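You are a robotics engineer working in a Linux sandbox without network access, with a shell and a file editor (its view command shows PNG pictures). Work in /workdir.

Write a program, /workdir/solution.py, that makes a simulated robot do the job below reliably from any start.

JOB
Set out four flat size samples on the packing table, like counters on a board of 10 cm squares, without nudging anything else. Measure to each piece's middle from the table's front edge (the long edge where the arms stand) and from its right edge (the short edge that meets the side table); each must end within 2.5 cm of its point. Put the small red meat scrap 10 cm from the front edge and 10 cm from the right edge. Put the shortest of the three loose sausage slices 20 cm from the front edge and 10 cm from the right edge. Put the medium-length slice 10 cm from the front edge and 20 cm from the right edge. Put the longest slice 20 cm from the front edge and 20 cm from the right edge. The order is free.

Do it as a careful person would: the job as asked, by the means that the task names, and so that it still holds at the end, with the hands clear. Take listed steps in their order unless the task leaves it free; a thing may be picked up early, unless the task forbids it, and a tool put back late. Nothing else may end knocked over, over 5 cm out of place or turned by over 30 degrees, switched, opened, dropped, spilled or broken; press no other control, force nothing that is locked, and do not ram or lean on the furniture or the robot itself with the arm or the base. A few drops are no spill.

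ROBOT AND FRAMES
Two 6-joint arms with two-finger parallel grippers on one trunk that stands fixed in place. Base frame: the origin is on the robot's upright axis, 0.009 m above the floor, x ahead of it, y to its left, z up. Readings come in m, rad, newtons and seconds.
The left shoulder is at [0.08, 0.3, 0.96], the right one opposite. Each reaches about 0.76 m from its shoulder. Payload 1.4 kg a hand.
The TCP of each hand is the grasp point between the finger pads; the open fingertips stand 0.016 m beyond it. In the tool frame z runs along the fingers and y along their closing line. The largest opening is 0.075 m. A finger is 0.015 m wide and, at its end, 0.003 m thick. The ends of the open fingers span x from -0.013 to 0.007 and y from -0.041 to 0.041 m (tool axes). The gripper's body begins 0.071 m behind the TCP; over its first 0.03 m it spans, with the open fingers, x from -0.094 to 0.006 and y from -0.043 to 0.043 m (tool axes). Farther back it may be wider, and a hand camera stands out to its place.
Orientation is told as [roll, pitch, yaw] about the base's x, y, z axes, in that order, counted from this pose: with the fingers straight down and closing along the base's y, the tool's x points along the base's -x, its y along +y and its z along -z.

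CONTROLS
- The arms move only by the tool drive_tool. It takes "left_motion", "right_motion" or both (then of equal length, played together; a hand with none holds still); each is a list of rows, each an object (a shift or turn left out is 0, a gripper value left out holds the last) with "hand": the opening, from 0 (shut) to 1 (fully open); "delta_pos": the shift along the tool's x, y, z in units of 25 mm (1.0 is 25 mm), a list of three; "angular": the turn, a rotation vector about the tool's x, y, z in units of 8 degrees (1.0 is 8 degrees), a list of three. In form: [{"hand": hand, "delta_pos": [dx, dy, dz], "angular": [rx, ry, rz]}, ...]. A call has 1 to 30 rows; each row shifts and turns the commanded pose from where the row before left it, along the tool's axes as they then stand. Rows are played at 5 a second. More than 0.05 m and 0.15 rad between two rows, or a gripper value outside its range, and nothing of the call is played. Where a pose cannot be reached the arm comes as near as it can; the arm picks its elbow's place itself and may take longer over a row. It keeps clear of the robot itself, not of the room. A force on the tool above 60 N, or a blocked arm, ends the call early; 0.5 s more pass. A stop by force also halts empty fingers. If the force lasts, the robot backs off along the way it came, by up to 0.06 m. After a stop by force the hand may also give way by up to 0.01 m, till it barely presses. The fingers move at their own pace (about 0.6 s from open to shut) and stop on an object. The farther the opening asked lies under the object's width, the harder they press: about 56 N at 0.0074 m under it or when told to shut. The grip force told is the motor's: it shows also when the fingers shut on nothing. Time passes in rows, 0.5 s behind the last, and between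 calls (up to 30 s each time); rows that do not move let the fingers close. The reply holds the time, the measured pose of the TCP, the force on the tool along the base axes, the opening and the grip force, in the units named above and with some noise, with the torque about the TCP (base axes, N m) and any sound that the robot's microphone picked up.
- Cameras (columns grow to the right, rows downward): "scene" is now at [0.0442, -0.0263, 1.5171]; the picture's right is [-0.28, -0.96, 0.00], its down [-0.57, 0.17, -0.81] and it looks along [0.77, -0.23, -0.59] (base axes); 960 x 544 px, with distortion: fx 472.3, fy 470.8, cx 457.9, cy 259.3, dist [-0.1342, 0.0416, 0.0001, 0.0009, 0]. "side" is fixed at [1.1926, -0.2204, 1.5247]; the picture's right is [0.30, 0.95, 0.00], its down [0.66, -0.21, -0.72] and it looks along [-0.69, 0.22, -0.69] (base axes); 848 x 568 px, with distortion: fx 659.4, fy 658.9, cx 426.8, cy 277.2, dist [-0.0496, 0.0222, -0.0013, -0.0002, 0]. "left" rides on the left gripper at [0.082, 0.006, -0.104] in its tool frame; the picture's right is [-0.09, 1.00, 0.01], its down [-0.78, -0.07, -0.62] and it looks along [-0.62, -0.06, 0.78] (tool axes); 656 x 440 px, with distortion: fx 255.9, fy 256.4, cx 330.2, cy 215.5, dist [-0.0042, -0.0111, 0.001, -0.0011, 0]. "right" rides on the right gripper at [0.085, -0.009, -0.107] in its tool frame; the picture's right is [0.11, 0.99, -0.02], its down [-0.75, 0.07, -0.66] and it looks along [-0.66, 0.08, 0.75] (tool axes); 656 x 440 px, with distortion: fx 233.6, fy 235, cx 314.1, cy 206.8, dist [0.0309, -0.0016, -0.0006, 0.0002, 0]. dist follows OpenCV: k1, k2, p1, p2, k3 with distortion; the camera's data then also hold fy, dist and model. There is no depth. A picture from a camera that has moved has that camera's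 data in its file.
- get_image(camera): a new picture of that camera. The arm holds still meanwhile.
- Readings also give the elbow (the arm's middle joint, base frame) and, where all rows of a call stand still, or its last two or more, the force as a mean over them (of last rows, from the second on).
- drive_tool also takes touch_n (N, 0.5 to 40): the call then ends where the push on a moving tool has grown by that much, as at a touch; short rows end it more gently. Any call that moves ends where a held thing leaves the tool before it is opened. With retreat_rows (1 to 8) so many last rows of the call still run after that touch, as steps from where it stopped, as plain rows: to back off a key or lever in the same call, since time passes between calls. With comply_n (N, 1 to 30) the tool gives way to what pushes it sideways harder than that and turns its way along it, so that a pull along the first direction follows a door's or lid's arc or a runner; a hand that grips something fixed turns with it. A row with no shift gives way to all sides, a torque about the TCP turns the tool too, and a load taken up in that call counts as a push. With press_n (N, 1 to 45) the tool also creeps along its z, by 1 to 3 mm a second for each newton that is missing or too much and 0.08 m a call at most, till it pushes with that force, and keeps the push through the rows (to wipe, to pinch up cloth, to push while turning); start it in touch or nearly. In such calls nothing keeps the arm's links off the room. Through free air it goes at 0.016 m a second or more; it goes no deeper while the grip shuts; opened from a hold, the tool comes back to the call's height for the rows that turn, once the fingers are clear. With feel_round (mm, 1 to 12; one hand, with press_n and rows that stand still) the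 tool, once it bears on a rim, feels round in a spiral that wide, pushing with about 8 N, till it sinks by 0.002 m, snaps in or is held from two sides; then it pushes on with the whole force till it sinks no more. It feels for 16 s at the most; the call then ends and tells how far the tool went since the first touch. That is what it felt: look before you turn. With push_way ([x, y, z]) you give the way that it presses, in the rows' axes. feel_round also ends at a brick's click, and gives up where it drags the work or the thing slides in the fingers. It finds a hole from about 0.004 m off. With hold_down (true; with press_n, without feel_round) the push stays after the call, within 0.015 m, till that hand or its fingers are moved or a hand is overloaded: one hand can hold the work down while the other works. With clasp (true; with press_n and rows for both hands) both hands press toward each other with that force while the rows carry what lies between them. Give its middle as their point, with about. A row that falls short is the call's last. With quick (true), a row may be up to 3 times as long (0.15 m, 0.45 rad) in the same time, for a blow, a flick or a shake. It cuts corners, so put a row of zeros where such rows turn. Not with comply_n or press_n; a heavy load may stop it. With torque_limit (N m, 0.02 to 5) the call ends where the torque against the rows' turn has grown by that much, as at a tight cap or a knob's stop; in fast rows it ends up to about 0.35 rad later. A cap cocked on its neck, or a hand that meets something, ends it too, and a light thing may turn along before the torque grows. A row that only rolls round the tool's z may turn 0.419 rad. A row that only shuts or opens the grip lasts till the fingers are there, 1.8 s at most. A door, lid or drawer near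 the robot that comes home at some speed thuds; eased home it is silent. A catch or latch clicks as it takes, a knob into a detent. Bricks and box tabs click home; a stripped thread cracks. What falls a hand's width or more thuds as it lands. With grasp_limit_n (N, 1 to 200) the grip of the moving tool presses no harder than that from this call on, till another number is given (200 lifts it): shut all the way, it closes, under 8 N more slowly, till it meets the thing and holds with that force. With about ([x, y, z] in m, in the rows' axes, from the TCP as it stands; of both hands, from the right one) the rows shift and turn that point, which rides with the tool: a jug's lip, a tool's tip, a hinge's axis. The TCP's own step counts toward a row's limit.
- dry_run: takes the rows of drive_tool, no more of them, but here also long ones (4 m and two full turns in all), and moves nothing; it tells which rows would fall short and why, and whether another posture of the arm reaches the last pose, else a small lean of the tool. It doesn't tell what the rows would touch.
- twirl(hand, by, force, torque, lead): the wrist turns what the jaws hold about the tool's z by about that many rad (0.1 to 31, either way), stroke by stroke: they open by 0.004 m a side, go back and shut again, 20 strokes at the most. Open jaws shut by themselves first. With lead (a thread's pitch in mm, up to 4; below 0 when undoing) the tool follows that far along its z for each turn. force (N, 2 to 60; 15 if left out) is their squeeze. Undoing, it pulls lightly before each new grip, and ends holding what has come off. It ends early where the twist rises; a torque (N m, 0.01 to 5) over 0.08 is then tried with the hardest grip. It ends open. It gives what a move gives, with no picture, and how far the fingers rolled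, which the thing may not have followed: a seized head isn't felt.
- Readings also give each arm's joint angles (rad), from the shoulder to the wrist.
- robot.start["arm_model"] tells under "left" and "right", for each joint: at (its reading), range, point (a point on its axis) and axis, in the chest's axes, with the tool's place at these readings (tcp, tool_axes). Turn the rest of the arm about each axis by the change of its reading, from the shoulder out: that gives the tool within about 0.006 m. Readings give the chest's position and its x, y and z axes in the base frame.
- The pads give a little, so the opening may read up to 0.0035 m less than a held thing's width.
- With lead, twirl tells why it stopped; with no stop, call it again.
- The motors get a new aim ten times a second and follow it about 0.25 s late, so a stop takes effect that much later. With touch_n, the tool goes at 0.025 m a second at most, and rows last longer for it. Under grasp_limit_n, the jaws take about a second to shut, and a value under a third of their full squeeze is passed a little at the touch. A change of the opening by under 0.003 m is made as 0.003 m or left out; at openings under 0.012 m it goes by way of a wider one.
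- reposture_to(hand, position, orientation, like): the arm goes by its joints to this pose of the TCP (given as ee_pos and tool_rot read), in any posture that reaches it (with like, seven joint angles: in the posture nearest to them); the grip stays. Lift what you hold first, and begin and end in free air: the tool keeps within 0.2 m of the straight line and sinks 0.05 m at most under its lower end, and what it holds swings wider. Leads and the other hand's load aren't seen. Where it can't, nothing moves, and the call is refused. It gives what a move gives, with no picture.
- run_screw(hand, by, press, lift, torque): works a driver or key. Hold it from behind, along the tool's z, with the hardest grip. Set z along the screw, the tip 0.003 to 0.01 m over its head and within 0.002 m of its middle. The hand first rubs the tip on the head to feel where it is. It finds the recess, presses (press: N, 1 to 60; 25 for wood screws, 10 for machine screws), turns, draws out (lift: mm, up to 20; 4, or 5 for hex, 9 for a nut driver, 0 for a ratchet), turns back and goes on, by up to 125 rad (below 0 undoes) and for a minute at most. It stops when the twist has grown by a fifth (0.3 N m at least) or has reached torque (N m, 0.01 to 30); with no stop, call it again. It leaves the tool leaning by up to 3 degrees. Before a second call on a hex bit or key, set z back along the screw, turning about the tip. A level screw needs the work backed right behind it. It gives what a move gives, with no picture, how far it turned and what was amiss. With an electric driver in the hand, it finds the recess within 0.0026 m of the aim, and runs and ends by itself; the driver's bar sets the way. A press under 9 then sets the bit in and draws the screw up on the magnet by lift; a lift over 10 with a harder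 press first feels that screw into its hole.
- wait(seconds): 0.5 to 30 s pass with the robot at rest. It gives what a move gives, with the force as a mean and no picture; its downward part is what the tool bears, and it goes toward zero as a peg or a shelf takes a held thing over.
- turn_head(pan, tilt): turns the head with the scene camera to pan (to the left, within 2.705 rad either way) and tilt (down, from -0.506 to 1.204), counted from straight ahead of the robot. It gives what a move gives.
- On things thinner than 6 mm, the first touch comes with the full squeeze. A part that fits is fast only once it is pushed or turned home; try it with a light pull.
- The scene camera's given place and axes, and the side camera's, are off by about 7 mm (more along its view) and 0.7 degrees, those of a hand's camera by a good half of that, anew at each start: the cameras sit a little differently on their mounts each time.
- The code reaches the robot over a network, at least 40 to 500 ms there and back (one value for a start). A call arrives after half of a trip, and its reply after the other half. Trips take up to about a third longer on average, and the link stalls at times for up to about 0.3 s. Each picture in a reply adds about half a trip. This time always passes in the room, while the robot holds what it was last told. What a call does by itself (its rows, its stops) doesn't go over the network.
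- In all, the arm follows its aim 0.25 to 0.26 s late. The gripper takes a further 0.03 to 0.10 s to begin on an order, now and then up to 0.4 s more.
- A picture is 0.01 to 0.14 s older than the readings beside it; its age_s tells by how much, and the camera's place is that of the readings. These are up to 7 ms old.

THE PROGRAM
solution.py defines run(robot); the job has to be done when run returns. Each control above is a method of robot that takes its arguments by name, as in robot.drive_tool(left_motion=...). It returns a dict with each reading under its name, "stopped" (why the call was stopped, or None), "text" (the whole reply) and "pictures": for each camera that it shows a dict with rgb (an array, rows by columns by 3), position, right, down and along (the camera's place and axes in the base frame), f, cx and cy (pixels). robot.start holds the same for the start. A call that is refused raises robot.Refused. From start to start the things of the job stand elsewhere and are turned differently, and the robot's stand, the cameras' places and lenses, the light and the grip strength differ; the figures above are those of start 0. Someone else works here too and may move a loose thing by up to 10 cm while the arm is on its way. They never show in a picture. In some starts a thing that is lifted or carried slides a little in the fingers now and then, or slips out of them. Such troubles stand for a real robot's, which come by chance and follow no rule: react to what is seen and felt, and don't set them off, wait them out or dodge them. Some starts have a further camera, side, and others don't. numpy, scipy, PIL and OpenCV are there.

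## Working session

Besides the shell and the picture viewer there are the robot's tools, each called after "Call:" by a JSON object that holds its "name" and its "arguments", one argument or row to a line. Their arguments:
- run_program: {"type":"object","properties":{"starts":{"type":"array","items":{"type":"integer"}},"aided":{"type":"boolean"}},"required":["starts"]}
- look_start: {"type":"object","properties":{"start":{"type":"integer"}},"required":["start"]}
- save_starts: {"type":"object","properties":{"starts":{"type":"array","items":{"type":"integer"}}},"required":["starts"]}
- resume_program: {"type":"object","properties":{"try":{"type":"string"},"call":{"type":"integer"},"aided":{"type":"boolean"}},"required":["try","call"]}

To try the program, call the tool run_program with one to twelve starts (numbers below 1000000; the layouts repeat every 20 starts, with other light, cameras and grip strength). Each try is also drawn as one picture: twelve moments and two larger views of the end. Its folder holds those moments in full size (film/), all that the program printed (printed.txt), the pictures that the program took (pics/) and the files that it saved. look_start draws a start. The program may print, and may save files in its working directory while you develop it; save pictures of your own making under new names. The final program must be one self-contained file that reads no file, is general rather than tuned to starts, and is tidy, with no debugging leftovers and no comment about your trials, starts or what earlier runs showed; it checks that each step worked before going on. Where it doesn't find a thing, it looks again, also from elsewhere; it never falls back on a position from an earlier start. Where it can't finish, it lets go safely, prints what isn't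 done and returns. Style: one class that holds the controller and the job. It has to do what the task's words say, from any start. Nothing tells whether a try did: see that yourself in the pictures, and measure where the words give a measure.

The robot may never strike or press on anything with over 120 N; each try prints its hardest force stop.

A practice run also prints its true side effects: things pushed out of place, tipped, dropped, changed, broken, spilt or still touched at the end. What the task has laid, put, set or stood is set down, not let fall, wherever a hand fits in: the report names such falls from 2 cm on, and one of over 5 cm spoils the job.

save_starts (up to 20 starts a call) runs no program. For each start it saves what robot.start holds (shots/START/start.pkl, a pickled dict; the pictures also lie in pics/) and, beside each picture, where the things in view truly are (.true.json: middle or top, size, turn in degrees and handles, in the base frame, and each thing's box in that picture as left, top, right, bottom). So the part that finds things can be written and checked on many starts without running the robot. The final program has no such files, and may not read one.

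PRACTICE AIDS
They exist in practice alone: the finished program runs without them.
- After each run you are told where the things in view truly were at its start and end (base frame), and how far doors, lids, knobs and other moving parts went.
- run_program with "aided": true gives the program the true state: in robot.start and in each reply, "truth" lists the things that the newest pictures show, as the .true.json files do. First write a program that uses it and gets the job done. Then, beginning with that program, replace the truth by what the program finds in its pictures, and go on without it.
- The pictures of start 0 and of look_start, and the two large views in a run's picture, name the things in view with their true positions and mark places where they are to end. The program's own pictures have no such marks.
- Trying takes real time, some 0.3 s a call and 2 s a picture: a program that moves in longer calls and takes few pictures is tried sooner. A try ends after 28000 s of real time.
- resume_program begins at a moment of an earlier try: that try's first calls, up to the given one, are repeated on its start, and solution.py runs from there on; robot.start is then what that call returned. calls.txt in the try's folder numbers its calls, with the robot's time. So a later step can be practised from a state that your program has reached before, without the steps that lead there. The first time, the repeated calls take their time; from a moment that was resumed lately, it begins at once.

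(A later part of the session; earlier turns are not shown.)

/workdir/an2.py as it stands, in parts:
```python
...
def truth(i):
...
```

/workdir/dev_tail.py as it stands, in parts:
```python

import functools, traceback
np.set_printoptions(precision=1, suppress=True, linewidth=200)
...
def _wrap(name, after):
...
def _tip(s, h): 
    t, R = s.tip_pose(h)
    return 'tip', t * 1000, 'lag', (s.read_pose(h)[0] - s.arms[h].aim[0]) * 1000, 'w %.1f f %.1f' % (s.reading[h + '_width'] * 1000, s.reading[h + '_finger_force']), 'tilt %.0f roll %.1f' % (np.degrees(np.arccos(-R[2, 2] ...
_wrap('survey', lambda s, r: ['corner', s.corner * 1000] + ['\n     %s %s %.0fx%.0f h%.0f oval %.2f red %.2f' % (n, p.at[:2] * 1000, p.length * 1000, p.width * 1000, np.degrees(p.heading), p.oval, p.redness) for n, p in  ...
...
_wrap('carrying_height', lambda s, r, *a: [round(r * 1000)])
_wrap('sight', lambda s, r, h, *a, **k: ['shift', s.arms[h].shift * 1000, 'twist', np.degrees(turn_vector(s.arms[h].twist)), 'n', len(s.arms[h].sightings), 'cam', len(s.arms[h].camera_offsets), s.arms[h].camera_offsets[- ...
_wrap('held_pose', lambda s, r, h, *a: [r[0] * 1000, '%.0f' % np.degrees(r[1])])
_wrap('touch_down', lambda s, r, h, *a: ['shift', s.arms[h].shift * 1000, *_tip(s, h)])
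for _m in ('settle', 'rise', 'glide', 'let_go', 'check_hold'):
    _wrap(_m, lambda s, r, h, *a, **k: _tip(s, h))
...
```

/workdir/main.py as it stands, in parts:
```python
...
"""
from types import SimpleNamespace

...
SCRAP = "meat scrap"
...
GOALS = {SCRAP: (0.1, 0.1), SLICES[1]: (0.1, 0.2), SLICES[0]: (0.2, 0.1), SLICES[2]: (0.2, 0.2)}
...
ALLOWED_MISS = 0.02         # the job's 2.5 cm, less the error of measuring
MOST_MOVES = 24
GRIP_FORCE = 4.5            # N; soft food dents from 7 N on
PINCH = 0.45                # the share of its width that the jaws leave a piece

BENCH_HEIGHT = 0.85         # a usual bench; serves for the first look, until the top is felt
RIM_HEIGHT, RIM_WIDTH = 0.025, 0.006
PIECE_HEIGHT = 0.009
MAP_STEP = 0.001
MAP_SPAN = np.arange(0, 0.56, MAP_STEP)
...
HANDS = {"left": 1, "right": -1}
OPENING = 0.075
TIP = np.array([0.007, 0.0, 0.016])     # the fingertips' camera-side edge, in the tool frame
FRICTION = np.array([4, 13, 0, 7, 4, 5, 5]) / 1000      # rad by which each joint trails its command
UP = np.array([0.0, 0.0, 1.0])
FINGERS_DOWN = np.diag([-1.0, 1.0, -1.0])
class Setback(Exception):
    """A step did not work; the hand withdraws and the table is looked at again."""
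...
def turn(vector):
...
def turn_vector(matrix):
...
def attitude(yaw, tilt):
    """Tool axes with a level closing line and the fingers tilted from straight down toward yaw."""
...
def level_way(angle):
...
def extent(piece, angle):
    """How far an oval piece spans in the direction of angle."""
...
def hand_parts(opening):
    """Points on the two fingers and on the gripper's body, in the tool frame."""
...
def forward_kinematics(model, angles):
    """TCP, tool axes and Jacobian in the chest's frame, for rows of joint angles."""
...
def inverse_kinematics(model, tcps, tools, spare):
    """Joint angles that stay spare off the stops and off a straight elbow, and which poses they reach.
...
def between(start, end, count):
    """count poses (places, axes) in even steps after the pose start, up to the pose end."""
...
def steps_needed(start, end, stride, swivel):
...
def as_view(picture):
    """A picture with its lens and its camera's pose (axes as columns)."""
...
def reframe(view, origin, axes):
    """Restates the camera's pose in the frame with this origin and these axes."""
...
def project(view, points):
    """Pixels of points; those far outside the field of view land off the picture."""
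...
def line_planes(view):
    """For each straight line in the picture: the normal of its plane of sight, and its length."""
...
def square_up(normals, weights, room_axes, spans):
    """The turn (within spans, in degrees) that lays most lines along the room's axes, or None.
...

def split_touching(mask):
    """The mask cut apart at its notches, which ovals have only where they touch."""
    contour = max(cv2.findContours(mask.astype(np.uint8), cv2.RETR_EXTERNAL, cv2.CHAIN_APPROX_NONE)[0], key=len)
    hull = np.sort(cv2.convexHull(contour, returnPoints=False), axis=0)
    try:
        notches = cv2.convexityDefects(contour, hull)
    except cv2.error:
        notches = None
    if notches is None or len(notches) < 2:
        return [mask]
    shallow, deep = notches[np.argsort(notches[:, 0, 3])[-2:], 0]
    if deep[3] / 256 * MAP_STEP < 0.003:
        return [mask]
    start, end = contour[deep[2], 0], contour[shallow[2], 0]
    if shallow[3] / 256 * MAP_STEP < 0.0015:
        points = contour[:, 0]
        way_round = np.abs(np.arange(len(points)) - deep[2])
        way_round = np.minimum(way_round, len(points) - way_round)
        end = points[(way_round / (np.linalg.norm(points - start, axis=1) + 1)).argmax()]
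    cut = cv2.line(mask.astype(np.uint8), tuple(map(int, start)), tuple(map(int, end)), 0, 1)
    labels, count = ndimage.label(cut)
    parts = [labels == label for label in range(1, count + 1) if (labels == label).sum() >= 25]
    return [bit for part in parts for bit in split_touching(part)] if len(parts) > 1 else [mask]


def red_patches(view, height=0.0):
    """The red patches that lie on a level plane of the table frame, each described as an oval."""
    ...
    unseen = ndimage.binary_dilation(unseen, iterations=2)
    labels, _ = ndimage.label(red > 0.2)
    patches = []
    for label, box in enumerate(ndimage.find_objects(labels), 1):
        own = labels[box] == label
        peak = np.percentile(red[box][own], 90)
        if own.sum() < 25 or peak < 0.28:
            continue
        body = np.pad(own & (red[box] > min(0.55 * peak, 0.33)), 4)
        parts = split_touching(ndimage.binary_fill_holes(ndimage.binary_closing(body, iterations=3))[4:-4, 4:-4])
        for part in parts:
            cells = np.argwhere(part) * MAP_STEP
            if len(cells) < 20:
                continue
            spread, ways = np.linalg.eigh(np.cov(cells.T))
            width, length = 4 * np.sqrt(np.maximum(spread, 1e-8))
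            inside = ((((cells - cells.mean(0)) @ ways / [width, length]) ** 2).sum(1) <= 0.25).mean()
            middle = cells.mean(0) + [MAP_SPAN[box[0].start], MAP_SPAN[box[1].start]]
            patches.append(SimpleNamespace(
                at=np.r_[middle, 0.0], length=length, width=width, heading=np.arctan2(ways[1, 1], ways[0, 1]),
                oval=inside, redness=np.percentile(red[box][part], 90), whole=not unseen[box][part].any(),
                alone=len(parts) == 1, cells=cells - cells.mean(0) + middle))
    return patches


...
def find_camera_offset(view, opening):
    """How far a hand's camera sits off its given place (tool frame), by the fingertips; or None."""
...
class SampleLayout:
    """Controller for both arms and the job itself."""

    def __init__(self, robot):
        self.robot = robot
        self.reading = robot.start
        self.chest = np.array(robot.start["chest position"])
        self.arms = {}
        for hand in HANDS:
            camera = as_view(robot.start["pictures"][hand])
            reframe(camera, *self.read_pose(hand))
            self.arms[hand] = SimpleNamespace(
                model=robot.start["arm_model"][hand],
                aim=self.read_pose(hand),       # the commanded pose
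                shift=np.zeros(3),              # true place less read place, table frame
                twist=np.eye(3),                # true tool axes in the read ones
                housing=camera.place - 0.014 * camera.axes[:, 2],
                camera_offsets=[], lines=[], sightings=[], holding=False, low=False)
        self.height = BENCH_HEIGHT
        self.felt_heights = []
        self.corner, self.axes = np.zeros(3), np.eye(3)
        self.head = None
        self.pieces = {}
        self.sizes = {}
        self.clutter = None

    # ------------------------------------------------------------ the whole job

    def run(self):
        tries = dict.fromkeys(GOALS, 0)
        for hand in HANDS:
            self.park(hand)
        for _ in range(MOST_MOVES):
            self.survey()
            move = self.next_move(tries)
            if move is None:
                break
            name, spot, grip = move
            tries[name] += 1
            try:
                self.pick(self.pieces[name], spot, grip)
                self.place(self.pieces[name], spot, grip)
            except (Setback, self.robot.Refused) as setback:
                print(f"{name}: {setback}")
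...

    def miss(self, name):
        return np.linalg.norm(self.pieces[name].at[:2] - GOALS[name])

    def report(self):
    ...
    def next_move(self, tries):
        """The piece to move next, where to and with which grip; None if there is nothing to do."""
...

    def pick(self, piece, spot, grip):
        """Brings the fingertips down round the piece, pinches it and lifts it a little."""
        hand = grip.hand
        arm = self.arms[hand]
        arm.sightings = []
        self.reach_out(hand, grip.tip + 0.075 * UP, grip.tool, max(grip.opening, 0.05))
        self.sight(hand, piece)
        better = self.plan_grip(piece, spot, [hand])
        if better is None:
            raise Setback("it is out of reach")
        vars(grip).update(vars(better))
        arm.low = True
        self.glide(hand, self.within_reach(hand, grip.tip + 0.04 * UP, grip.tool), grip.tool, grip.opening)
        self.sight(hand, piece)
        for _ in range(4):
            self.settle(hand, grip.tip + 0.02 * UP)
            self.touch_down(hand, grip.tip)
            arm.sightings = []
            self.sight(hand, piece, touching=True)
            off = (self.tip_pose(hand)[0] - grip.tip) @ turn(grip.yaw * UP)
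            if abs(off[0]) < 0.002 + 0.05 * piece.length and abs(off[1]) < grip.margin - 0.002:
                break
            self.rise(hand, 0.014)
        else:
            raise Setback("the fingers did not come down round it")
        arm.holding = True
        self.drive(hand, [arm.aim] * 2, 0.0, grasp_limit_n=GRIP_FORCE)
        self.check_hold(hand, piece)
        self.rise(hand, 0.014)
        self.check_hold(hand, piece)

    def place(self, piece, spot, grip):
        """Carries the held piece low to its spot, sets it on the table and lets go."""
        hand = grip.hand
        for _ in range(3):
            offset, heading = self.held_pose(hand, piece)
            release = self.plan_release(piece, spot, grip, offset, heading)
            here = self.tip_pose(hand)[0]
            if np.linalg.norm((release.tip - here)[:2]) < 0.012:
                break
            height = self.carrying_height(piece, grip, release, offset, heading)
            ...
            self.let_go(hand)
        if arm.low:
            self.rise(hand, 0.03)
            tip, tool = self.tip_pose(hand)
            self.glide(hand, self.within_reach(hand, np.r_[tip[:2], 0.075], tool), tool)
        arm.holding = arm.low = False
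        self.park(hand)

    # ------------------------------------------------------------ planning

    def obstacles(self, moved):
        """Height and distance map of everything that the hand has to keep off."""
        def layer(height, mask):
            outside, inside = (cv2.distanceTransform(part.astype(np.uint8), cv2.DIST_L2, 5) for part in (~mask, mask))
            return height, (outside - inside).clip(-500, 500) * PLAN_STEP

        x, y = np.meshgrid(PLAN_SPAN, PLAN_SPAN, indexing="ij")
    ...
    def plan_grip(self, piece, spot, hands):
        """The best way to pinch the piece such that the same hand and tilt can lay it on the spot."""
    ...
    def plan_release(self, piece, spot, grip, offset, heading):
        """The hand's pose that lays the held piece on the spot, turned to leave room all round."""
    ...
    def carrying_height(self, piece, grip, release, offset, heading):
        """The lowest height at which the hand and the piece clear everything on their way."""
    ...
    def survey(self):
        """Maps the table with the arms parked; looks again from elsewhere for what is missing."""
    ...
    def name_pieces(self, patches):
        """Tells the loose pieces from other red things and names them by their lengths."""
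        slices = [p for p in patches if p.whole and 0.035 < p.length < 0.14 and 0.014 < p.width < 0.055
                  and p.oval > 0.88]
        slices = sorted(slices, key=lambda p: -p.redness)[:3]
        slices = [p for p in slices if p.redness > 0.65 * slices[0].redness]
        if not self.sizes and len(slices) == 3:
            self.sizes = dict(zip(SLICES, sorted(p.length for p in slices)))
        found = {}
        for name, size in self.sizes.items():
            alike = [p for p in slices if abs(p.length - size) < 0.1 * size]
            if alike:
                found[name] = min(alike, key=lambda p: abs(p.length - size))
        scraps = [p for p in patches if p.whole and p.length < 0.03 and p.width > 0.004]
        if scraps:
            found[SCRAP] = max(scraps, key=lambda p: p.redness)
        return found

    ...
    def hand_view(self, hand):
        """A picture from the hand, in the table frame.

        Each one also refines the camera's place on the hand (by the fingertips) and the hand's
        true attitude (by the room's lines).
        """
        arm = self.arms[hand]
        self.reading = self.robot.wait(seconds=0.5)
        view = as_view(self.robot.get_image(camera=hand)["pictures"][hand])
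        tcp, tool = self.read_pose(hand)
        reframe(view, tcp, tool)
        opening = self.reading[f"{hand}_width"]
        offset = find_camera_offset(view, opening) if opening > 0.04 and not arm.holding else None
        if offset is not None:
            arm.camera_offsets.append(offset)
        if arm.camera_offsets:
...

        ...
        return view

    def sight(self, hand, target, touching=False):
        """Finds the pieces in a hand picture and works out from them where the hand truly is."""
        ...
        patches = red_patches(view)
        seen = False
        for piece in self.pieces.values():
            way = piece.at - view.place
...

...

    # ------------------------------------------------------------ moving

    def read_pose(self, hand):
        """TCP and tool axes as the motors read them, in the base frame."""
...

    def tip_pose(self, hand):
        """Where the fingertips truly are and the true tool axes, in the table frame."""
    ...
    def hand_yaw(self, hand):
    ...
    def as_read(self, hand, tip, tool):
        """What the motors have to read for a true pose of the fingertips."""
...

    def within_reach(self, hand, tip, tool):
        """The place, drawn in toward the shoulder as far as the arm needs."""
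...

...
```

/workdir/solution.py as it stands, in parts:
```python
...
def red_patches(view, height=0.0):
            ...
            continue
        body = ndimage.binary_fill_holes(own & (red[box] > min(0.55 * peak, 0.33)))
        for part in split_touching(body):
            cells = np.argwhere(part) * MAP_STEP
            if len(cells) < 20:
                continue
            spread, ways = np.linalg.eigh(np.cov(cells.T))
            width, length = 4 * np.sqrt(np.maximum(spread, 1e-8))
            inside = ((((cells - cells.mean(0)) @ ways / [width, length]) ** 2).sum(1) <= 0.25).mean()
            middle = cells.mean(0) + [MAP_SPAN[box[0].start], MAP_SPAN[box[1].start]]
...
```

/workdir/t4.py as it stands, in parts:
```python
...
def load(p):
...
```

```bash
cd /workdir && python3 - <<'EOF'
s=open('main.py').read()
def rep(a,b,cnt=1):
    global s
    assert s.count(a)>=1, a
    s=s.replace(a,b,cnt)
def cut(a,b,new):
    global s
    i=s.index(a); j=s.index(b,i) if b else len(s); s=s[:i]+new+s[j:]

cut('def split_touching','    contour = max(','''def as_oval(mask, origin=(0, 0)):
    """The oval that matches a map's marked cells, and how well it does."""
    cells = origin + np.argwhere(mask) * MAP_STEP
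    spread, ways = np.linalg.eigh(np.cov(cells.T))
    width, length = 4 * np.sqrt(np.maximum(spread, 1e-8))
    local = (cells - cells.mean(0)) @ ways
    radius = np.maximum(2 * np.linalg.norm(local / [width, length], axis=1), 1)
    return SimpleNamespace(
        at=np.r_[cells.mean(0), 0], length=length, width=width, heading=np.arctan2(ways[1, 1], ways[0, 1]),
        oval=(radius == 1).mean(), bulge=(np.linalg.norm(local, axis=1) * (1 - 1 / radius)).max(), cells=cells)


def split_touching(mask):
    """The mask cut apart at its notches, if it bulges as ovals do only where they touch."""
    if as_oval(mask).bulge < 0.003:
        return [mask]
''')
cut('        body = np.pad(own','    return patches','''        body = ndimage.binary_fill_holes(own & (red[box] > min(0.55 * peak, 0.33)))
        parts = split_touching(body) if body.sum() >= 20 else []
        for part in parts:
            patch = as_oval(part, MAP_SPAN[[box[0].start, box[1].start]])
            patch.redness = np.percentile(red[box][part], 90)
            patch.whole, patch.alone = not unseen[box][part].any(), len(parts) == 1
            patches.append(patch)
''')

cut('    def __init__(self, robot):','    def miss(self','''    def __init__(self, robot):
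        self.robot = robot
        self.reading = robot.start
        self.chest = np.array(robot.start["chest position"])
        self.arms = {}
        for hand in HANDS:
            camera = as_view(robot.start["pictures"][hand])
            reframe(camera, *self.read_pose(hand))
            offset = find_camera_offset(camera, robot.start[f"{hand}_width"])
            self.arms[hand] = SimpleNamespace(
                model=robot.start["arm_model"][hand],
                command=self.read_pose(hand),   # the pose last sent to the arm
                shift=np.zeros(3),              # true place less read place, table frame
                doubt=FIRST_DOUBT,              # how far the shift may be off
                twist=np.eye(3),                # true tool axes in the read ones
                housing=camera.place - 0.014 * camera.axes[:, 2],
                camera_offsets=[] if offset is None else [offset],
                lines=[], sightings=[], low=False, pinching=False)
        self.corner, self.axes = np.zeros(3), np.eye(3)
        self.head = None
        self.pieces = {}
        self.sizes = {}
        self.clutter = None

    # ------------------------------------------------------------ the whole job

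    def run(self):
        tries = dict.fromkeys(GOALS, 0)
        try:
            for hand in HANDS:
                self.park(hand)
            self.survey()
            while sum(tries.values()) < MOST_MOVES and (move := self.next_move(tries)):
                name, spot, grip = move
                tries[name] += 1
                try:
                    self.pick(self.pieces[name], spot, grip)
                    self.place(self.pieces[name], spot, grip)
                except (Setback, self.robot.Refused) as setback:
                    print(f"Setback with the {name}: {setback}.")
                self.withdraw(grip.hand)
                self.survey()
        except (Setback, self.robot.Refused) as setback:
            print(f"Stopped: {setback}.")
        self.report()

''')
rep('''MOST_MOVES = 24
''','''MOST_MOVES = 24
FIRST_DOUBT = 0.015         # how far hand and head camera may disagree before they are matched
''')
s=s.replace('self.height','BENCH_HEIGHT').replace("# a usual bench; serves for the first look, until the top is felt","# a usual bench; serves the head camera, the fingers feel for the top")

cut('    def pick(self','    # ------------------------------------------------------------ planning','''    def pick(self, piece, spot, grip):
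        """Brings the fingertips down round the piece and pinches it."""
        hand = grip.hand
        arm = self.arms[hand]
        arm.sightings = []
        self.reach_out(hand, grip.tip + 0.075 * UP, grip.tool, max(grip.opening, 0.05))
        self.sight(hand, piece)
        better = self.plan_grip(piece, spot, [hand])
        if better is None:
            raise Setback("it is out of reach")
        vars(grip).update(vars(better))
        arm.low = True
        self.glide(hand, grip.tip + 0.04 * UP, grip.tool, grip.opening)
        self.sight(hand, piece)
        for _ in range(4):
            self.settle(hand, grip.tip + 0.02 * UP, grip.tool)
            self.touch_down(hand, grip.tip, grip.tool)
            self.sight(hand, piece, touching=True)
            off = (self.tip_pose(hand)[0] - grip.tip) @ turn(grip.yaw * UP)
            if abs(off[0]) < 0.003 + 0.07 * piece.length and abs(off[1]) < grip.margin - 0.002:
                break
            self.rise(hand, 0.018)
        else:
            raise Setback("the fingers did not come down round it")
        grip.offset = np.array([-off[0], 0, 0])
        arm.pinching = True
        self.jaws(hand, PINCH * piece.width, GRIP_FORCE)

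    def place(self, piece, spot, grip):
        """Carries the held piece low to its spot, sets it on the table and lets go."""
        hand = grip.hand
        heading = self.check_hold(hand, piece)
        release = self.plan_release(piece, spot, grip, grip.offset, heading)
        height = self.carrying_height(piece, grip, release, grip.offset, heading)
        self.rise(hand, height)
        self.check_hold(hand, piece)
        self.glide(hand, release.tip + height * UP, release.tool, stride=0.012)
        self.check_hold(hand, piece)
        self.settle(hand, release.tip + 0.014 * UP, release.tool)
        self.touch_down(hand, release.tip, release.tool)
        self.check_hold(hand, piece)
        self.let_go(hand)

    def let_go(self, hand):
        width = self.reading[f"{hand}_width"]
        for opening in (width + 0.008, width / PINCH + 0.012):
            self.jaws(hand, min(opening, OPENING), 20)
        self.arms[hand].pinching = False

    def withdraw(self, hand):
        """Sets down whatever the hand may still hold, lifts it straight off the table and parks it."""
        arm = self.arms[hand]
        if arm.pinching:
            tip, tool = self.tip_pose(hand)
            with suppress(Setback):
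                self.touch_down(hand, tip * [1, 1, 0], tool)
            self.let_go(hand)
        if arm.low:
            self.rise(hand, 0.03)
            self.rise(hand, 0.075, stride=0.025)
            arm.low = False
        self.park(hand)

''')
rep("from types import","from contextlib import suppress\nfrom types import")
rep('''found[SCRAP] = max(scraps, key=lambda p: p.redness)''','''found[SCRAP] = max(scraps, key=lambda p: p.redness * (1 if p.alone else 0.6))''')
rep('''if opening > 0.04 and not arm.holding else None
        if offset is not None:
''','''if opening > 0.04 else None
        if offset is not None:
            if not arm.camera_offsets:
                arm.sightings = []
''')
cut('        seen = False\n        for piece in self.pieces.values():','    # ------------------------------------------------------------ moving','''        arm.sightings = [(0.7 * rows, 0.7 * sums) for rows, sums in arm.sightings]
        seen = False
        for piece in self.pieces.values():
            way = piece.at - view.place
            across = np.arctan2(way[1], way[0]) + np.pi / 2
            alike = [p for p in patches if (p.whole or piece is target)
                     and np.linalg.norm(p.at - piece.at) < 0.045
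                     and abs(extent(p, across) - extent(piece, across)) < 0.005 + 0.25 * extent(piece, across)]
            if not alike or (touching and piece is not target):
                continue
            way = min(alike, key=lambda p: np.linalg.norm(p.at - piece.at)).at + 0.4 * PIECE_HEIGHT * UP - view.place
            middle = piece.at + min(0.002 + 0.025 * piece.length, PIECE_HEIGHT / 2) * UP
            error = 0.001 if piece is target else 0.001 + 0.02 * np.linalg.norm(way)
            sideways = (np.eye(3) - np.outer(way, way) / (way @ way)) / error
            arm.sightings.append((sideways, sideways @ (middle - view.place + arm.shift)))
            seen |= piece is target
        if not seen:
            raise Setback("it is no longer where it was")
        trust = np.diag([1 / arm.doubt, 1 / arm.doubt, 1 / (0.0001 if touching else arm.doubt / 3)])
        rows, sums = map(np.concatenate, zip(*arm.sightings, (trust, trust @ arm.shift)))
        shift = np.linalg.lstsq(rows, sums, rcond=None)[0]
        arm.resid = rows @ shift - sums
        if np.abs(rows @ shift - sums).max() > 4:
            arm.doubt = FIRST_DOUBT
            raise Setback("something has been moved")
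        arm.shift = shift
        if touching:
            arm.doubt = 0.006

    def check_hold(self, hand, piece):
        """Makes sure that the piece is between the fingertips; gives its heading from the hand's."""
        view = self.hand_view(hand)
        tip = self.tip_pose(hand)[0]
        near = [p for p in red_patches(view, tip[2]) if np.linalg.norm(p.cells - tip[:2], axis=1).min() < 0.008]
        if not near:
            raise Setback("it is not between the fingers")
        held = max(near, key=lambda p: len(p.cells))
        self.arms[hand].held = (held.at - tip) @ turn(self.hand_yaw(hand) * UP), held, ((held.cells - tip[:2]) @ level_way(self.hand_yaw(hand))[:2]).min()
        return held.heading - self.hand_yaw(hand)

''')
cut('    def within_reach',None,'''    def joints_for(self, hand, tcps, tools):
        return inverse_kinematics(self.arms[hand].model, tcps - self.chest, tools, 0.02)[0]

    def joints(self, hand):
        return np.array(self.reading[f"{hand}_joint angles"])

    def play(self, hand, rows, **options):
        for first in range(0, len(rows), 30):
            self.reading = self.robot.drive_tool(**{f"{hand}_motion": rows[first:first + 30]}, **options)
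            if self.reading["stopped"] or "out of reach" in self.reading["text"]:
                self.arms[hand].command = self.read_pose(hand)
                raise Setback(self.reading["stopped"] or "the arm fell short")

    def jaws(self, hand, opening, force):
        self.play(hand, [{"hand": float(opening / OPENING)}], grasp_limit_n=force)

    def drive(self, hand, path, opening=None, free=True):
        """Follows rows of joint angles, leading each joint by as much as friction holds it back.

        What is still missed after a move through free air is allowed for in the next one.
        """
        arm = self.arms[hand]
        at, led = self.joints(hand), []
        for angles in path:
            way = np.sign(angles - at) * (np.abs(angles - at) > 0.002)
            at = np.where(way, angles, at)
            led.append(angles + way * FRICTION)
        tcps, tools, _ = forward_kinematics(arm.model, np.array(led + [path[-1]]))
        *poses, aim = zip(tcps + self.chest, tools)
        rows = [] if opening is None else [{"hand": float(opening / OPENING)}]
        for pose in poses:
            for tcp, tool in zip(*between(arm.command, pose, steps_needed(arm.command, pose, 0.045, 0.14))):
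                last_tcp, last_tool = arm.command
                rows.append({"delta_pos": (last_tool.T @ (tcp - last_tcp) / 0.025).tolist(),
                             "angular": (np.degrees(turn_vector(last_tool.T @ tool)) / 8).tolist()})
                arm.command = tcp, tool
        self.play(hand, rows)
        tcp, tool = self.read_pose(hand)
        arm.lag = tcp - aim[0]
        if free:
            arm.command = (arm.command[0] + 0.4 * (tcp - aim[0]),
                           turn(0.4 * turn_vector(tool @ aim[1].T)) @ arm.command[1])

    def glide(self, hand, tip, tool, opening=None, stride=0.025, free=True):
        """Moves the fingertips straight to a true pose."""
        start, end = self.read_pose(hand), self.as_read(hand, tip, tool)
        poses = between(start, end, steps_needed(start, end, stride, 4 * stride))
        self.drive(hand, self.joints_for(hand, *poses), opening, free)

    def settle(self, hand, tip, tool):
        """Moves the fingertips to a pose, and again while they stand off it."""
        for _ in range(4):
            miss = tip - self.tip_pose(hand)[0]
            if np.linalg.norm(miss[:2]) < 0.0025 and abs(miss[2]) < 0.006:
                return
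            self.glide(hand, tip, tool, stride=0.012)

    def rise(self, hand, height, stride=0.006):
        """Lifts the fingertips straight up to about this height."""
        tip, tool = self.tip_pose(hand)
        for _ in range(3):
            if self.tip_pose(hand)[0][2] < height - 0.004:
                self.glide(hand, np.r_[tip[:2], height], tool, stride=stride)

    def touch_down(self, hand, tip, tool):
        """Lowers the fingertips in short steps until they stop following, and rests them there."""
        arm = self.arms[hand]
        for depth in np.arange(0.002, 0.035, 0.005):
            before = self.tip_pose(hand)[0][2]
            self.glide(hand, tip - depth * UP, tool, stride=0.005, free=False)
            height = self.tip_pose(hand)[0][2]
            if before - height < 0.0015 and height + depth > 0.005:
                self.drive(hand, [self.joints(hand)], free=False)
                if height > 0.004 + arm.doubt:
                    arm.doubt = FIRST_DOUBT
                    raise Setback("the fingers met something above the table")
                arm.shift = arm.shift - self.tip_pose(hand)[0][2] * UP
                return
        raise Setback("the table was not felt")

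    def swing(self, hand, tcp, tool, opening=None):
        """Moves through free air to a pose as read, all joints turning evenly."""
        start, end = self.joints(hand), self.joints_for(hand, tcp[None], tool[None])[0]
        count = max(steps_needed(self.read_pose(hand), (tcp, tool), 0.03, 0.1), int(np.abs(end - start).max() / 0.15))
        self.drive(hand, np.linspace(start, end, count + 1)[1:], opening)

    def folded(self, hand, bearing):
        """The pose with the arm drawn in and the hand high, facing the given way."""
        base = (self.chest + self.arms[hand].model["point"][0]) * [1, 1, 0]
        return base + 0.26 * level_way(bearing) + (BENCH_HEIGHT + 0.17) * UP, attitude(bearing, np.radians(15))

    def bearing(self, hand, tcp):
        way = tcp - self.chest - self.arms[hand].model["point"][0]
        return np.arctan2(way[1], way[0])

    def reach_out(self, hand, tip, tool, opening):
        """From the parked pose: turns toward the place first, then stretches out to it."""
        tcp, tool = self.as_read(hand, tip, tool)
        self.swing(hand, *self.folded(hand, self.bearing(hand, tcp)), opening)
        self.swing(hand, tcp, tool)

    def park(self, hand):
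        """Draws the lifted arm in and turns it aside, out of the head's view."""
        self.swing(hand, *self.folded(hand, self.bearing(hand, self.read_pose(hand)[0])))
        self.swing(hand, *self.folded(hand, HANDS[hand] * np.radians(55)))


def run(robot):
    SampleLayout(robot).run()
''')
open('main.py','w').write(s)

d=open('dev_tail.py').read()
d=d.replace("'lag', (s.read_pose(h)[0] - s.arms[h].aim[0]) * 1000","'lag', s.arms[h].lag * 1000")
d=d.replace("_wrap('held_pose', lambda s, r, h, *a: [r[0] * 1000, '%.0f' % np.degrees(r[1])])",
"_wrap('check_hold', lambda s, r, h, *a: [s.arms[h].held[0] * 1000, '%.0fx%.0f near %.0f head %.0f' % (s.arms[h].held[1].length * 1000, s.arms[h].held[1].width * 1000, s.arms[h].held[2] * 1000, (np.degrees(r) + 90) % 180 - 90), SIDE and s.robot.get_image(camera='side') and ''])")
d=d.replace("('settle', 'rise', 'glide', 'let_go', 'check_hold')","('glide', 'jaws')")
d=d.replace("'n', len(s.arms[h].sightings), 'cam', len(s.arms[h].camera_offsets), s.arms[h].camera_offsets[-1] * 1000 if s.arms[h].camera_offsets else ''","'n', len(s.arms[h].sightings), 'res %.1f' % np.abs(s.arms[h].resid).max(), 'cam', len(s.arms[h].camera_offsets)")
d=d.replace("import functools","SIDE = True\nimport functools")
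open('dev_tail.py','w').write(d)
EOF
python3 t4.py runs/007_start0/pics/011_scene.png runs/007_start0/pics/020_scene.png; cat main.py dev_tail.py > solution.py; python3 -c "import ast;ast.parse(open('solution.py').read())"
```

```text
[198.1 194.2] 14x10 oval 1.00 red 0.46 True
[212.2 294.9] 14x7 oval 0.90 red 0.59 True
[260.3 297.5] 98x39 oval 0.97 red 0.64 True
[212.1 309.2] 12x8 oval 0.91 red 0.56 True
[276.5 188.3] 84x34 oval 0.98 red 0.72 True
[275.2  79.2] 55x23 oval 0.99 red 0.72 True
[198.2 194.2] 14x10 oval 0.99 red 0.46 True
[209.8 295.9] 10x5 oval 0.94 red 0.56 True
[260.1 297.3] 99x39 oval 0.98 red 0.63 True
[214.4 310.1] 17x9 oval 0.91 red 0.56 True
[276.5 188.3] 84x34 oval 0.98 red 0.73 True
[275.4  78.8] 55x24 oval 0.99 red 0.72 True
```

Call:
{"name": "run_program", "arguments": {
  "starts": [0]
}}

```text
start 0: the program ran to its end; ended at 51 s after 41 calls; force stops 0; side effects: none; picture: runs/010_start0/film.png
truly, at the start (base frame, m): sausage scrap middle [0.599, -0.213, 0.844], turned 113.0 degrees; packing table top [0.822, 0.59, 0.841], turned -90.0 degrees; loose sausage slice middle [0.675, -0.329, 0.844]; loose sausage slice middle [0.677, -0.219, 0.845]; loose sausage slice middle [0.656, -0.109, 0.846]; slice of the part-filled pouch middle [0.497, -0.069, 0.853]; slice of the part-filled pouch middle [0.504, -0.061, 0.846]; slice of the part-filled pouch middle [0.523, -0.054, 0.853]; part-filled pouch middle [0.516, -0.026, 0.853]; slice of the part-filled pouch middle [0.525, -0.035, 0.846]; slice of the part-filled pouch middle [0.542, -0.032, 0.853]; slice of the part-filled pouch middle [0.548, -0.012, 0.846]; slice of the part-filled pouch middle [0.56, -0.009, 0.853]; top pouch of the fan middle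 [0.596, 0.494, 0.844]; lower pouch of the fan middle [0.599, 0.491, 0.842]; lower pouch of the fan middle [0.612, 0.476, 0.843]
truly, at the end (base frame, m): sausage scrap middle [0.611, -0.21, 0.844], turned 117.0 degrees; packing table top [0.822, 0.59, 0.841], turned -90.0 degrees; loose sausage slice middle [0.675, -0.329, 0.844]; loose sausage slice middle [0.677, -0.219, 0.845]; loose sausage slice middle [0.656, -0.109, 0.846]; slice of the part-filled pouch middle [0.497, -0.069, 0.853]; slice of the part-filled pouch middle [0.523, -0.054, 0.853]; slice of the part-filled pouch middle [0.504, -0.061, 0.846]; slice of the part-filled pouch middle [0.525, -0.035, 0.846]; slice of the part-filled pouch middle [0.542, -0.032, 0.853]; part-filled pouch middle [0.516, -0.026, 0.853]; slice of the part-filled pouch middle [0.548, -0.012, 0.846]; slice of the part-filled pouch middle [0.56, -0.009, 0.853]; kitchen scale tare button middle [0.84, -0.036, 0.86], slid to -0.0 (shut 0.0, open 0.002); kitchen scale middle [0.869, 0.062, 0.85], turned -49.0 degrees; top pouch of the fan middle [0.596, 0.494, 0.844]
truly, parts that move: kitchen scale tare button slides from 0 (shut) to 2 (open) mm: -0 at the start, -0 to -0 on the way, -0 at the end
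Setback with the meat scrap: it is not between the fingers.
Stopped: the arm fell short.
Not done: the meat scrap lies 13.6 cm from its point.
Not done: the medium slice lies 17.7 cm from its point.
Not done: the shortest slice lies 7.9 cm from its point.
Not done: the longest slice lies 11.5 cm from its point.
```

```bash
cd /workdir && cat runs/010_start0/debug.txt; tail -12 runs/010_start0/drive.txt | cut -c1-330; ls runs/010_start0/pics | grep png | tr '\n' ' '
```

```text
 13.6 #10 survey corner [ 401.4 -403.1  850. ] 
     shortest slice [275.8  79.3] 55x24 h115 oval 0.99 red 0.72 
     medium slice [277.  188.7] 84x34 h127 oval 0.98 red 0.73 
     longest slice [260.9 297.8] 97x39 h175 oval 0.97 red 0.64 
     meat scrap [198.4 194.3] 14x10 h118 oval 0.99 red 0.43
 13.6 #10 plan_grip right cost 0.5 yaw -45 tilt 30 open 36 tip [196.7 196.    0. ] to [100. 100.]
 21.7 #14 sight shift [-9.1 -2.6 -0.2] twist [ 3.3  1.5 -0.8] n 3 res 0.6 cam 2 tip [169.8 188.2  85.5]
 21.7 #14 plan_grip right cost 0.5 yaw -50 tilt 30 open 36 tip [196.9 196.1   0. ] to [100. 100.]
 24.0 #15 glide tip [199.3 197.8  42.7] lag [2.4 1.6 2.7] w 36.0 f 0.0 tilt 30 roll 0.7
 25.1 #17 sight shift [-11.6  -2.2   0.9] twist [ 3.2  1.4 -0.9] n 4 res 0.8 cam 2 tip [196.9 198.2  44.2]
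 26.4 #18 glide tip [193.4 196.5  15.4] lag [-3.2  0.6 -4.6] w 36.0 f 0.2 tilt 30 roll -0.9
 27.2 #19 glide tip [194.9 195.4  15.9] lag [-1.8 -0.6 -4.1] w 36.0 f 0.1 tilt 30 roll -0.5
 28.6 #20 glide tip [196.7 197.4   0.7] lag [-0.3  1.3  2.7] w 36.0 f 0.1 tilt 30 roll 0.4
 29.6 #21 glide tip [196.9 196.7  -0.7] lag [-0.1  0.6  6.3] w 36.0 f 0.4 tilt 30 roll 0.3
 30.4 #22 touch_down shift [-11.6  -2.2  -0.8] tip [196.5 197.7   0. ] lag [-0.3  1.5  2.7] w 36.0 f 0.1 tilt 30 roll 0.3
 31.5 #24 sight shift [-5.8 -3.2 -0.8] twist [ 3.1  1.1 -1.1] n 5 res 2.8 cam 2 tip [202.6 195.8  -0.5]
 34.8 #25 jaws tip [204.2 195.5   4.4] lag [-0.3  1.5  2.7] w 4.0 f 0.1 tilt 31 roll 0.7
 35.9 #27 check_hold [-14.2  -3.5  -4.4] 17x7 near -22 head -7 
 35.9 #28 plan_release [102.5  97.1   0. ] yaw -50
 35.9 #28 carrying_height 16
 37.3 #29 glide tip [206.2 195.4  17.7] lag [ 1.8 -0.2  1.7] w 4.0 f 0.0 tilt 31 roll 1.2
  !! check_hold Setback('it is not between the fingers')
 40.0 #32 glide tip [206.9 196.3   4.4] lag [0.6 0.9 6.3] w 4.0 f 0.0 tilt 31 roll 1.5
 41.2 #33 glide tip [209.6 196.5   2.6] lag [3.  1.  9.5] w 4.0 f 0.1 tilt 32 roll 2.3
 42.3 #34 glide tip [211.8 196.5   2. ] lag [ 5.1  1.1 13.9] w 4.1 f 0.3 tilt 32 roll 2.6
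 43.1 #35 touch_down shift [-5.8 -3.2 -4.9] tip [211.6 195.9   0. ] lag [-0.5 -1.   1.5] w 4.0 f 0.1 tilt 33 roll 2.7
 43.9 #36 jaws tip [211.6 196.    0.3] lag [-0.5 -1.   1.5] w 12.0 f 0.1 tilt 33 roll 2.7
 44.9 #37 jaws tip [211.6 196.1   0.3] lag [-0.5 -1.   1.5] w 21.0 f 0.2 tilt 33 roll 2.7
 46.4 #38 glide tip [213.1 195.4  32.4] lag [ 1.4 -0.7  2.4] w 21.0 f 0.1 tilt 33 roll 3.0
 48.3 #39 glide tip [166.9 180.3  -7.8] lag [32.5  5.3 46.5] w 20.4 f 0.0 tilt 29 roll -11.0
 50.1 #40 glide tip [169.  182.8  -9.1] lag [34.3  7.7 45.2] w 21.1 f 0.3 tilt 30 roll -10.2
  !! glide Setback('the arm fell short')
25 1 34.8 [0.6124, -0.2055, 0.8726] [0.081, -0.557, -0.909] [-0.7, -0.1, 0.0] 0.004 0.1 []
29 2 37.3 [0.6142, -0.2057, 0.8859] [0.091, -0.56, -0.916] [-5.7, -0.8, -0.2] 0.004 0.0 []
32 4 40.0 [0.6148, -0.2048, 0.8725] [0.096, -0.562, -0.918] [8.2, 3.2, 0.7] 0.004 0.0 []
33 3 41.2 [0.6172, -0.2047, 0.8707] [0.114, -0.571, -0.925] [-7.0, -1.5, 1.2] 0.004 0.1 []
34 3 42.3 [0.6193, -0.2046, 0.8701] [0.12, -0.58, -0.93] [5.7, 2.1, 6.2] 0.0041 0.3 []
35 1 43.1 [0.619, -0.2053, 0.8721] [0.122, -0.581, -0.93] [-11.9, -3.0, -1.2] 0.004 0.1 []
36 1 43.9 [0.619, -0.2052, 0.8724] [0.122, -0.581, -0.93] [-3.0, -0.6, -0.3] 0.012 0.1 []
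37 1 44.9 [0.619, -0.2051, 0.8724] [0.122, -0.581, -0.93] [-2.5, -0.4, -1.0] 0.021 0.2 []
38 5 46.4 [0.6204, -0.2058, 0.9045] [0.129, -0.585, -0.934] [-4.1, 0.0, -1.1] 0.021 0.1 []
39 5 48.3 [0.5783, -0.2188, 0.8642] [-0.155, -0.485, -0.778] [-10.7, -3.2, 12.6] 0.0204 0.0 []
40 6 50.1 [0.5801, -0.2164, 0.8629] [-0.14, -0.499, -0.808] [-0.8, 0.3, 15.6] 0.0211 0.3 []
41 6 51.1 [0.5827, -0.2163, 0.8652] [-0.145, -0.501, -0.768] [-7.6, -1.7, 8.3] 0.0203 0.1 ['right hand out of reach, approached as far as the arm can: row 2 (row 2: joint 4 at its end (1 is at the shoulder); short by 0.03 m and 0.087 rad)']
000_left.png 000_right.png 000_scene.png 000_side.png 009_scene.png 012_scene.png 017_right.png 020_right.png 029_right.png 032_right.png 033_side.png 037_right.png 
```

```bash
cd /workdir && python3 - <<'EOF'
import cv2, numpy as np
d='runs/010_start0/pics/'
ims=[cv2.resize(cv2.imread(d+f'{n:03d}_right.png')[40:220,210:420],None,fx=2.2,fy=2.2,interpolation=cv2.INTER_CUBIC) for n in (20,29,32,37)]
s=cv2.resize(cv2.imread(d+'033_side.png')[300:360,270:340],ims[0].shape[1::-1],interpolation=cv2.INTER_CUBIC)
cv2.imwrite('/tmp/m.png',np.vstack([np.hstack(ims[:3]),np.hstack([ims[3],s,s*0])]))
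import pickle
m=pickle.load(open('shots/0/start.pkl','rb'))['arm_model']['right']; print(m['range'])
EOF
```

```text
[[-2.58309, 3.01942], [-1.53589, 2.05949], [0.0, 0.0], [0.03491, 3.05433], [-1.53589, 1.53589], [0.03491, 3.10669], [-2.05949, 2.05949]]
```

View /tmp/m.png

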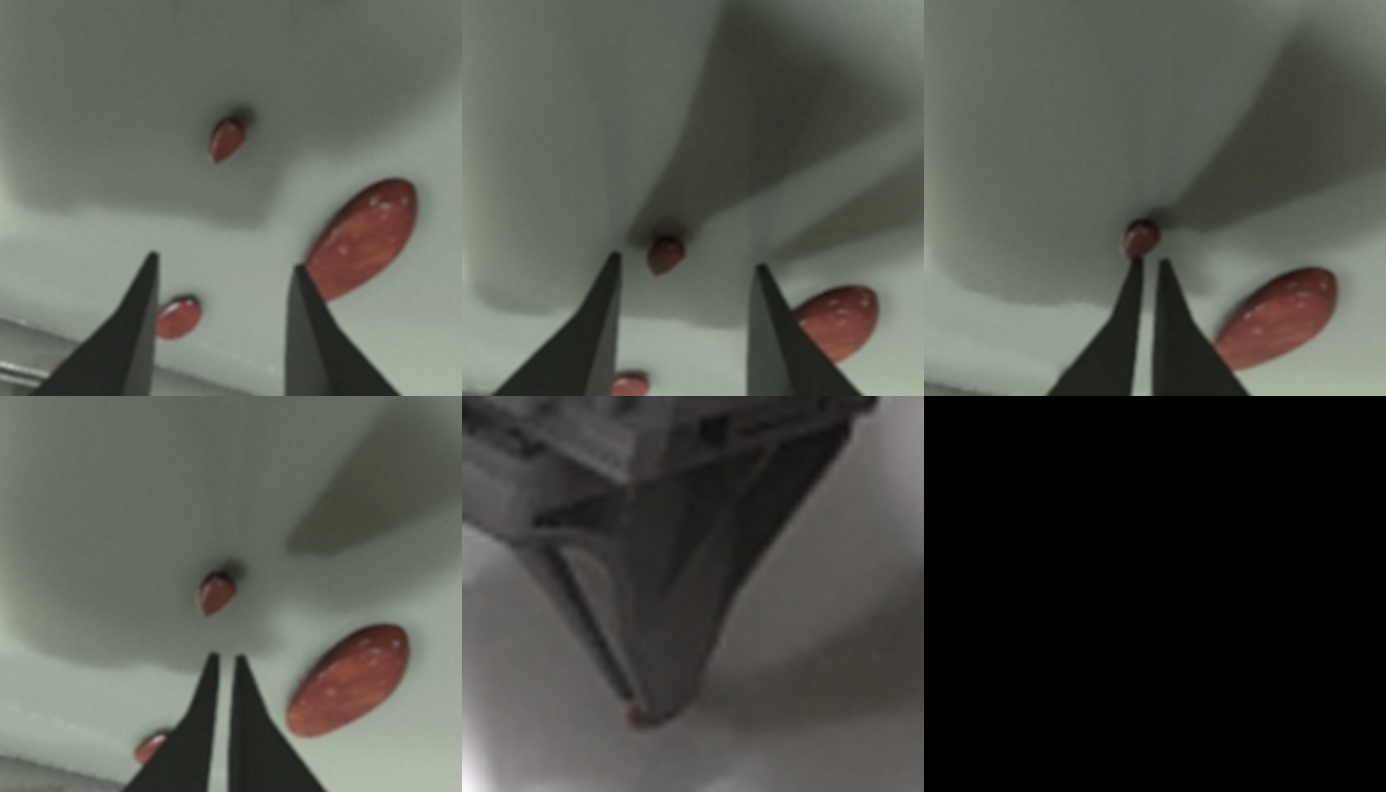

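```bash
cd /workdir && cat > t6.py <<'EOF'
import json, pickle, numpy as np, cv2, sys, glob
from main import *
from t4 import load
import an2
np.set_printoptions(precision=1,suppress=True,linewidth=200)
def pose(r,hand):
    return np.array(r[hand+'_ee_pos']), Rotation.from_euler("xyz", r[f"{hand}_tool_rot"]).as_matrix() @ FINGERS_DOWN
st=pickle.load(open('shots/0/start.pkl','rb'))
v0=as_view(st['pictures']['right']); reframe(v0,*pose(st,'right'))
o,R,T=an2.truth(0)[:3]
print(o,T)
for f in [f'runs/010_start0/pics/{n:03d}_right.png' for n in (17,20,29,32,37)]+[f'runs/007_start0/pics/{n:03d}_right.png' for n in (43,46,66,82,99,119,122,131,151,155,167)]:
    v=load(f); tool=v.axes@v0.axes.T; tcp=v.place-tool@v0.place
    reframe(v,tcp,tool); v.place=v.place+[-0.008,0.0003,0.0005]
    for part in hand_parts(0.075)+hand_parts(0.02):
        cv2.fillConvexPoly(v.hidden, cv2.convexHull(project(v, part).astype(np.int32)), 1)
    n,w=line_planes(v)
    tw=square_up(n,w,np.tile(tool.T@R,(len(w),1,1)),(9,9,9))
    print(f[-28:],len(w),None if tw is None else np.degrees(turn_vector(tw)), 'tcp',R.T@(tcp-o)*1000)
EOF
python3 t6.py
```

```text
[ 0.4 -0.4  0.8] [{'name': 'sausage scrap', 'centre': [0.599, -0.213, 0.844], 'size': [0.018, 0.01, 0.005], 'yaw': 113.0, 'tilt': 0, 'foot_top_z': [0.841, 0.846]}, {'name': 'loose sausage slice', 'centre': [0.675, -0.329, 0.844], 'corners': [[0.692, -0.349, 0.843], [0.665, -0.301, 0.847], [0.66, -0.304, 0.847], [0.684, -0.356, 0.842]], 'top_z': 0.847, 'box': [82, 314, 98, 325]}, {'name': 'loose sausage slice', 'centre': [0.677, -0.219, 0.845], 'corners': [[0.702, -0.242, 0.847], [0.665, -0.186, 0.843], [0.648, -0.197, 0.843], [0.687, -0.253, 0.847]], 'top_z': 0.849, 'box': [121, 309, 143, 326]}, {'name': 'loose sausage slice', 'centre': [0.656,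 -0.109, 0.846], 'corners': [[0.701, -0.102, 0.848], [0.616, -0.092, 0.844], [0.613, -0.115, 0.844], [0.704, -0.119, 0.849]], 'top_z': 0.85, 'box': [156, 296, 167, 306]}]
10_start0/pics/017_right.png 63 [ 3.1  1.5 -1.1] tcp [182.7 190.3 111.8]
10_start0/pics/020_right.png 67 [ 2.   1.  -2.5] tcp [211.7 199.5  69.7]
10_start0/pics/029_right.png 59 [ 3.4  0.9 -0.9] tcp [211.5 198.1  26.7]
10_start0/pics/032_right.png 65 [ 3.7  1.1 -0.4] tcp [213.1 197.9  31.4]
10_start0/pics/037_right.png 64 [ 2.5  0.8 -2. ] tcp [214.7 198.   44.6]
07_start0/pics/043_right.png 69 [ 3.1  3.3 -0. ] tcp [256.6 185.3 108. ]
07_start0/pics/046_right.png 61 [ 2.4  3.1 -0.5] tcp [270.4 191.   71. ]
07_start0/pics/066_right.png 64 [ 2.1  2.7 -0. ] tcp [266.3 192.9  29.3]
07_start0/pics/082_right.png 70 [3.1 2.6 0.8] tcp [253.7 195.   27.7]
07_start0/pics/099_right.png 70 [4.4 2.8 2. ] tcp [247.8 198.3  28.3]
07_start0/pics/119_right.png 60 [ 2.8  1.8 -1.2] tcp [226.3  86.9 111.5]
07_start0/pics/122_right.png 60 [ 2.3  2.8 -0.5] tcp [259.2  89.7  78.3]
07_start0/pics/131_right.png 42 [ 1.9  2.8 -0.5] tcp [267.2  88.5  29.4]
07_start0/pics/151_right.png 60 [ 1.5  3.3 -0.1] tcp [227.1 294.3 110.4]
07_start0/pics/155_right.png 71 [1.  3.9 0.6] tcp [245.5 298.2  75.7]
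07_start0/pics/167_right.png 52 [2.1 4.3 1.9] tcp [262.5 296.7  36.7]
```

```bash
cd /workdir && cat > t7.py <<'EOF'
import json, pickle, numpy as np, cv2, sys, glob
from main import *
from t4 import load
import an2
np.set_printoptions(precision=1,suppress=True,linewidth=200)
def pose(r,hand):
    return np.array(r[hand+'_ee_pos']), Rotation.from_euler("xyz", r[f"{hand}_tool_rot"]).as_matrix() @ FINGERS_DOWN
st=pickle.load(open('shots/0/start.pkl','rb'))
v0=as_view(st['pictures']['right']); reframe(v0,*pose(st,'right'))
o,R,T=an2.truth(0)[:3]
P=[R.T@(np.array(t['centre'])-o) for t in T]; print(np.array(P)*1000)
for run,ns,tw,zt in (('010',(17,20,29,32,37),(3,1.1,-1.3),29),('007',(43,46,66,82,99),(2.6,2.9,0),82),('007',(119,122,131),(2.3,2.5,-.7),131),('007',(151,155,167,188,191),(1.4,3.7,.6),167)):
  def get(n):
    v=load(f'runs/{run}_start0/pics/{n:03d}_right.png'); tool=v.axes@v0.axes.T; tcp=v.place-tool@v0.place
    reframe(v,tcp,tool); v.place=v.place+[-0.008,0.0003,0.0005]
    tool=R.T@tool@turn(np.radians(tw)); tip=R.T@(tcp-o)+tool@TIP
    return v,tip,tool
  z0=get(zt)[1][2]; print('touch z',z0*1000)
  for n in ns:
    v,tip,tool=get(n); tip=tip-z0*UP
    reframe(v, TIP - tool.T @ tip, tool.T)
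    out=[]
    for p in P:
        c=[q for q in red_patches(v,p[2]-0.0036) if np.linalg.norm((q.at-p)[:2])<0.04]
        out.append((p-min(c,key=lambda q:np.linalg.norm(q.at-p)).at)[:2]*1000 if c else '    --    ')
    print(n,'tip',tip*1000,'shift by piece',*out)
EOF
python3 t7.py
```

```text
[[199.7 190.5   3. ]
 [276.5  75.    3. ]
 [277.7 185.1   4. ]
 [256.  294.9   5. ]]
touch z 9.409488252432128
17 tip [183.4 188.5  85.1] shift by piece [-11.9  -4.3] [-13.8  -4.9] [-11.4  -4.5] [-19.9  -2.9]
20 tip [213.2 198.   42.9] shift by piece [-14.2  -5.1] [-16.5  -5.1] [-12.8  -7.3] [21.6  3.5]
29 tip [212.9 196.6   0. ] shift by piece [-4.3 -6.4] [ -3.9 -12.7] [  7.  -22.6] [-5.7 -2.1]
32 tip [214.7 196.3   4.7] shift by piece [-8.8 -8.4]     --     [-1.5 -6.6] [-5.9 -2. ]
37 tip [216.4 196.5  17.9] shift by piece [-10.9  -7.3] [-2.5 -1.8] [-4.5 -5. ] [-10.3  -1.7]
touch z 10.826151055393765
43 tip [260.9 182.8  80.4] shift by piece     --     [-9.2 -0.5] [-9.5 -1.2] [-35.1  -1.5]
46 tip [274.6 189.1  43.3] shift by piece     --     [ -8.3 -11.4] [-11.9   2.3] [-26.7  -0. ]
66 tip [270.5 191.    1.7] shift by piece [-4.4 -2.3] [-3.4 -0.4] [-2.3 -0.4] [-13.9  -0.6]
82 tip [257.9 193.2   0. ] shift by piece [ 1.5 -6.2] [ 4.2 -9. ] [ 5.7 -5.6] [-4.3 -2.7]
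99 tip [251.9 196.5   0.6] shift by piece [ 2.2 -5.7] [ 5.7 -9.6] [ 6.8 -5.5] [ 1.4 -2.1]
touch z 12.331621226218163
119 tip [228.8  84.1  82.1] shift by piece     --     [-5.5 -4.9]     --         --    
122 tip [262.2  87.7  48.9] shift by piece     --     [-8.9  2.4]     --         --    
131 tip [270.1  86.4   0. ] shift by piece     --     [-5.2  0.5]     --         --    
touch z 19.61890433017501
151 tip [230.6 294.7  73.6] shift by piece     --         --         --     [ 0.2 -5.1]
155 tip [249.  298.8  39. ] shift by piece     --         --         --     [-2.2  0.2]
167 tip [266.1 297.3   0. ] shift by piece     --         --         --     [-0.8  0.9]
188 tip [277.  282.7  66.4] shift by piece     --         --         --     [-13.7  -0.6]
191 tip [266.5 293.   26.1] shift by piece     --         --         --     [ 0.6 -0.8]
```

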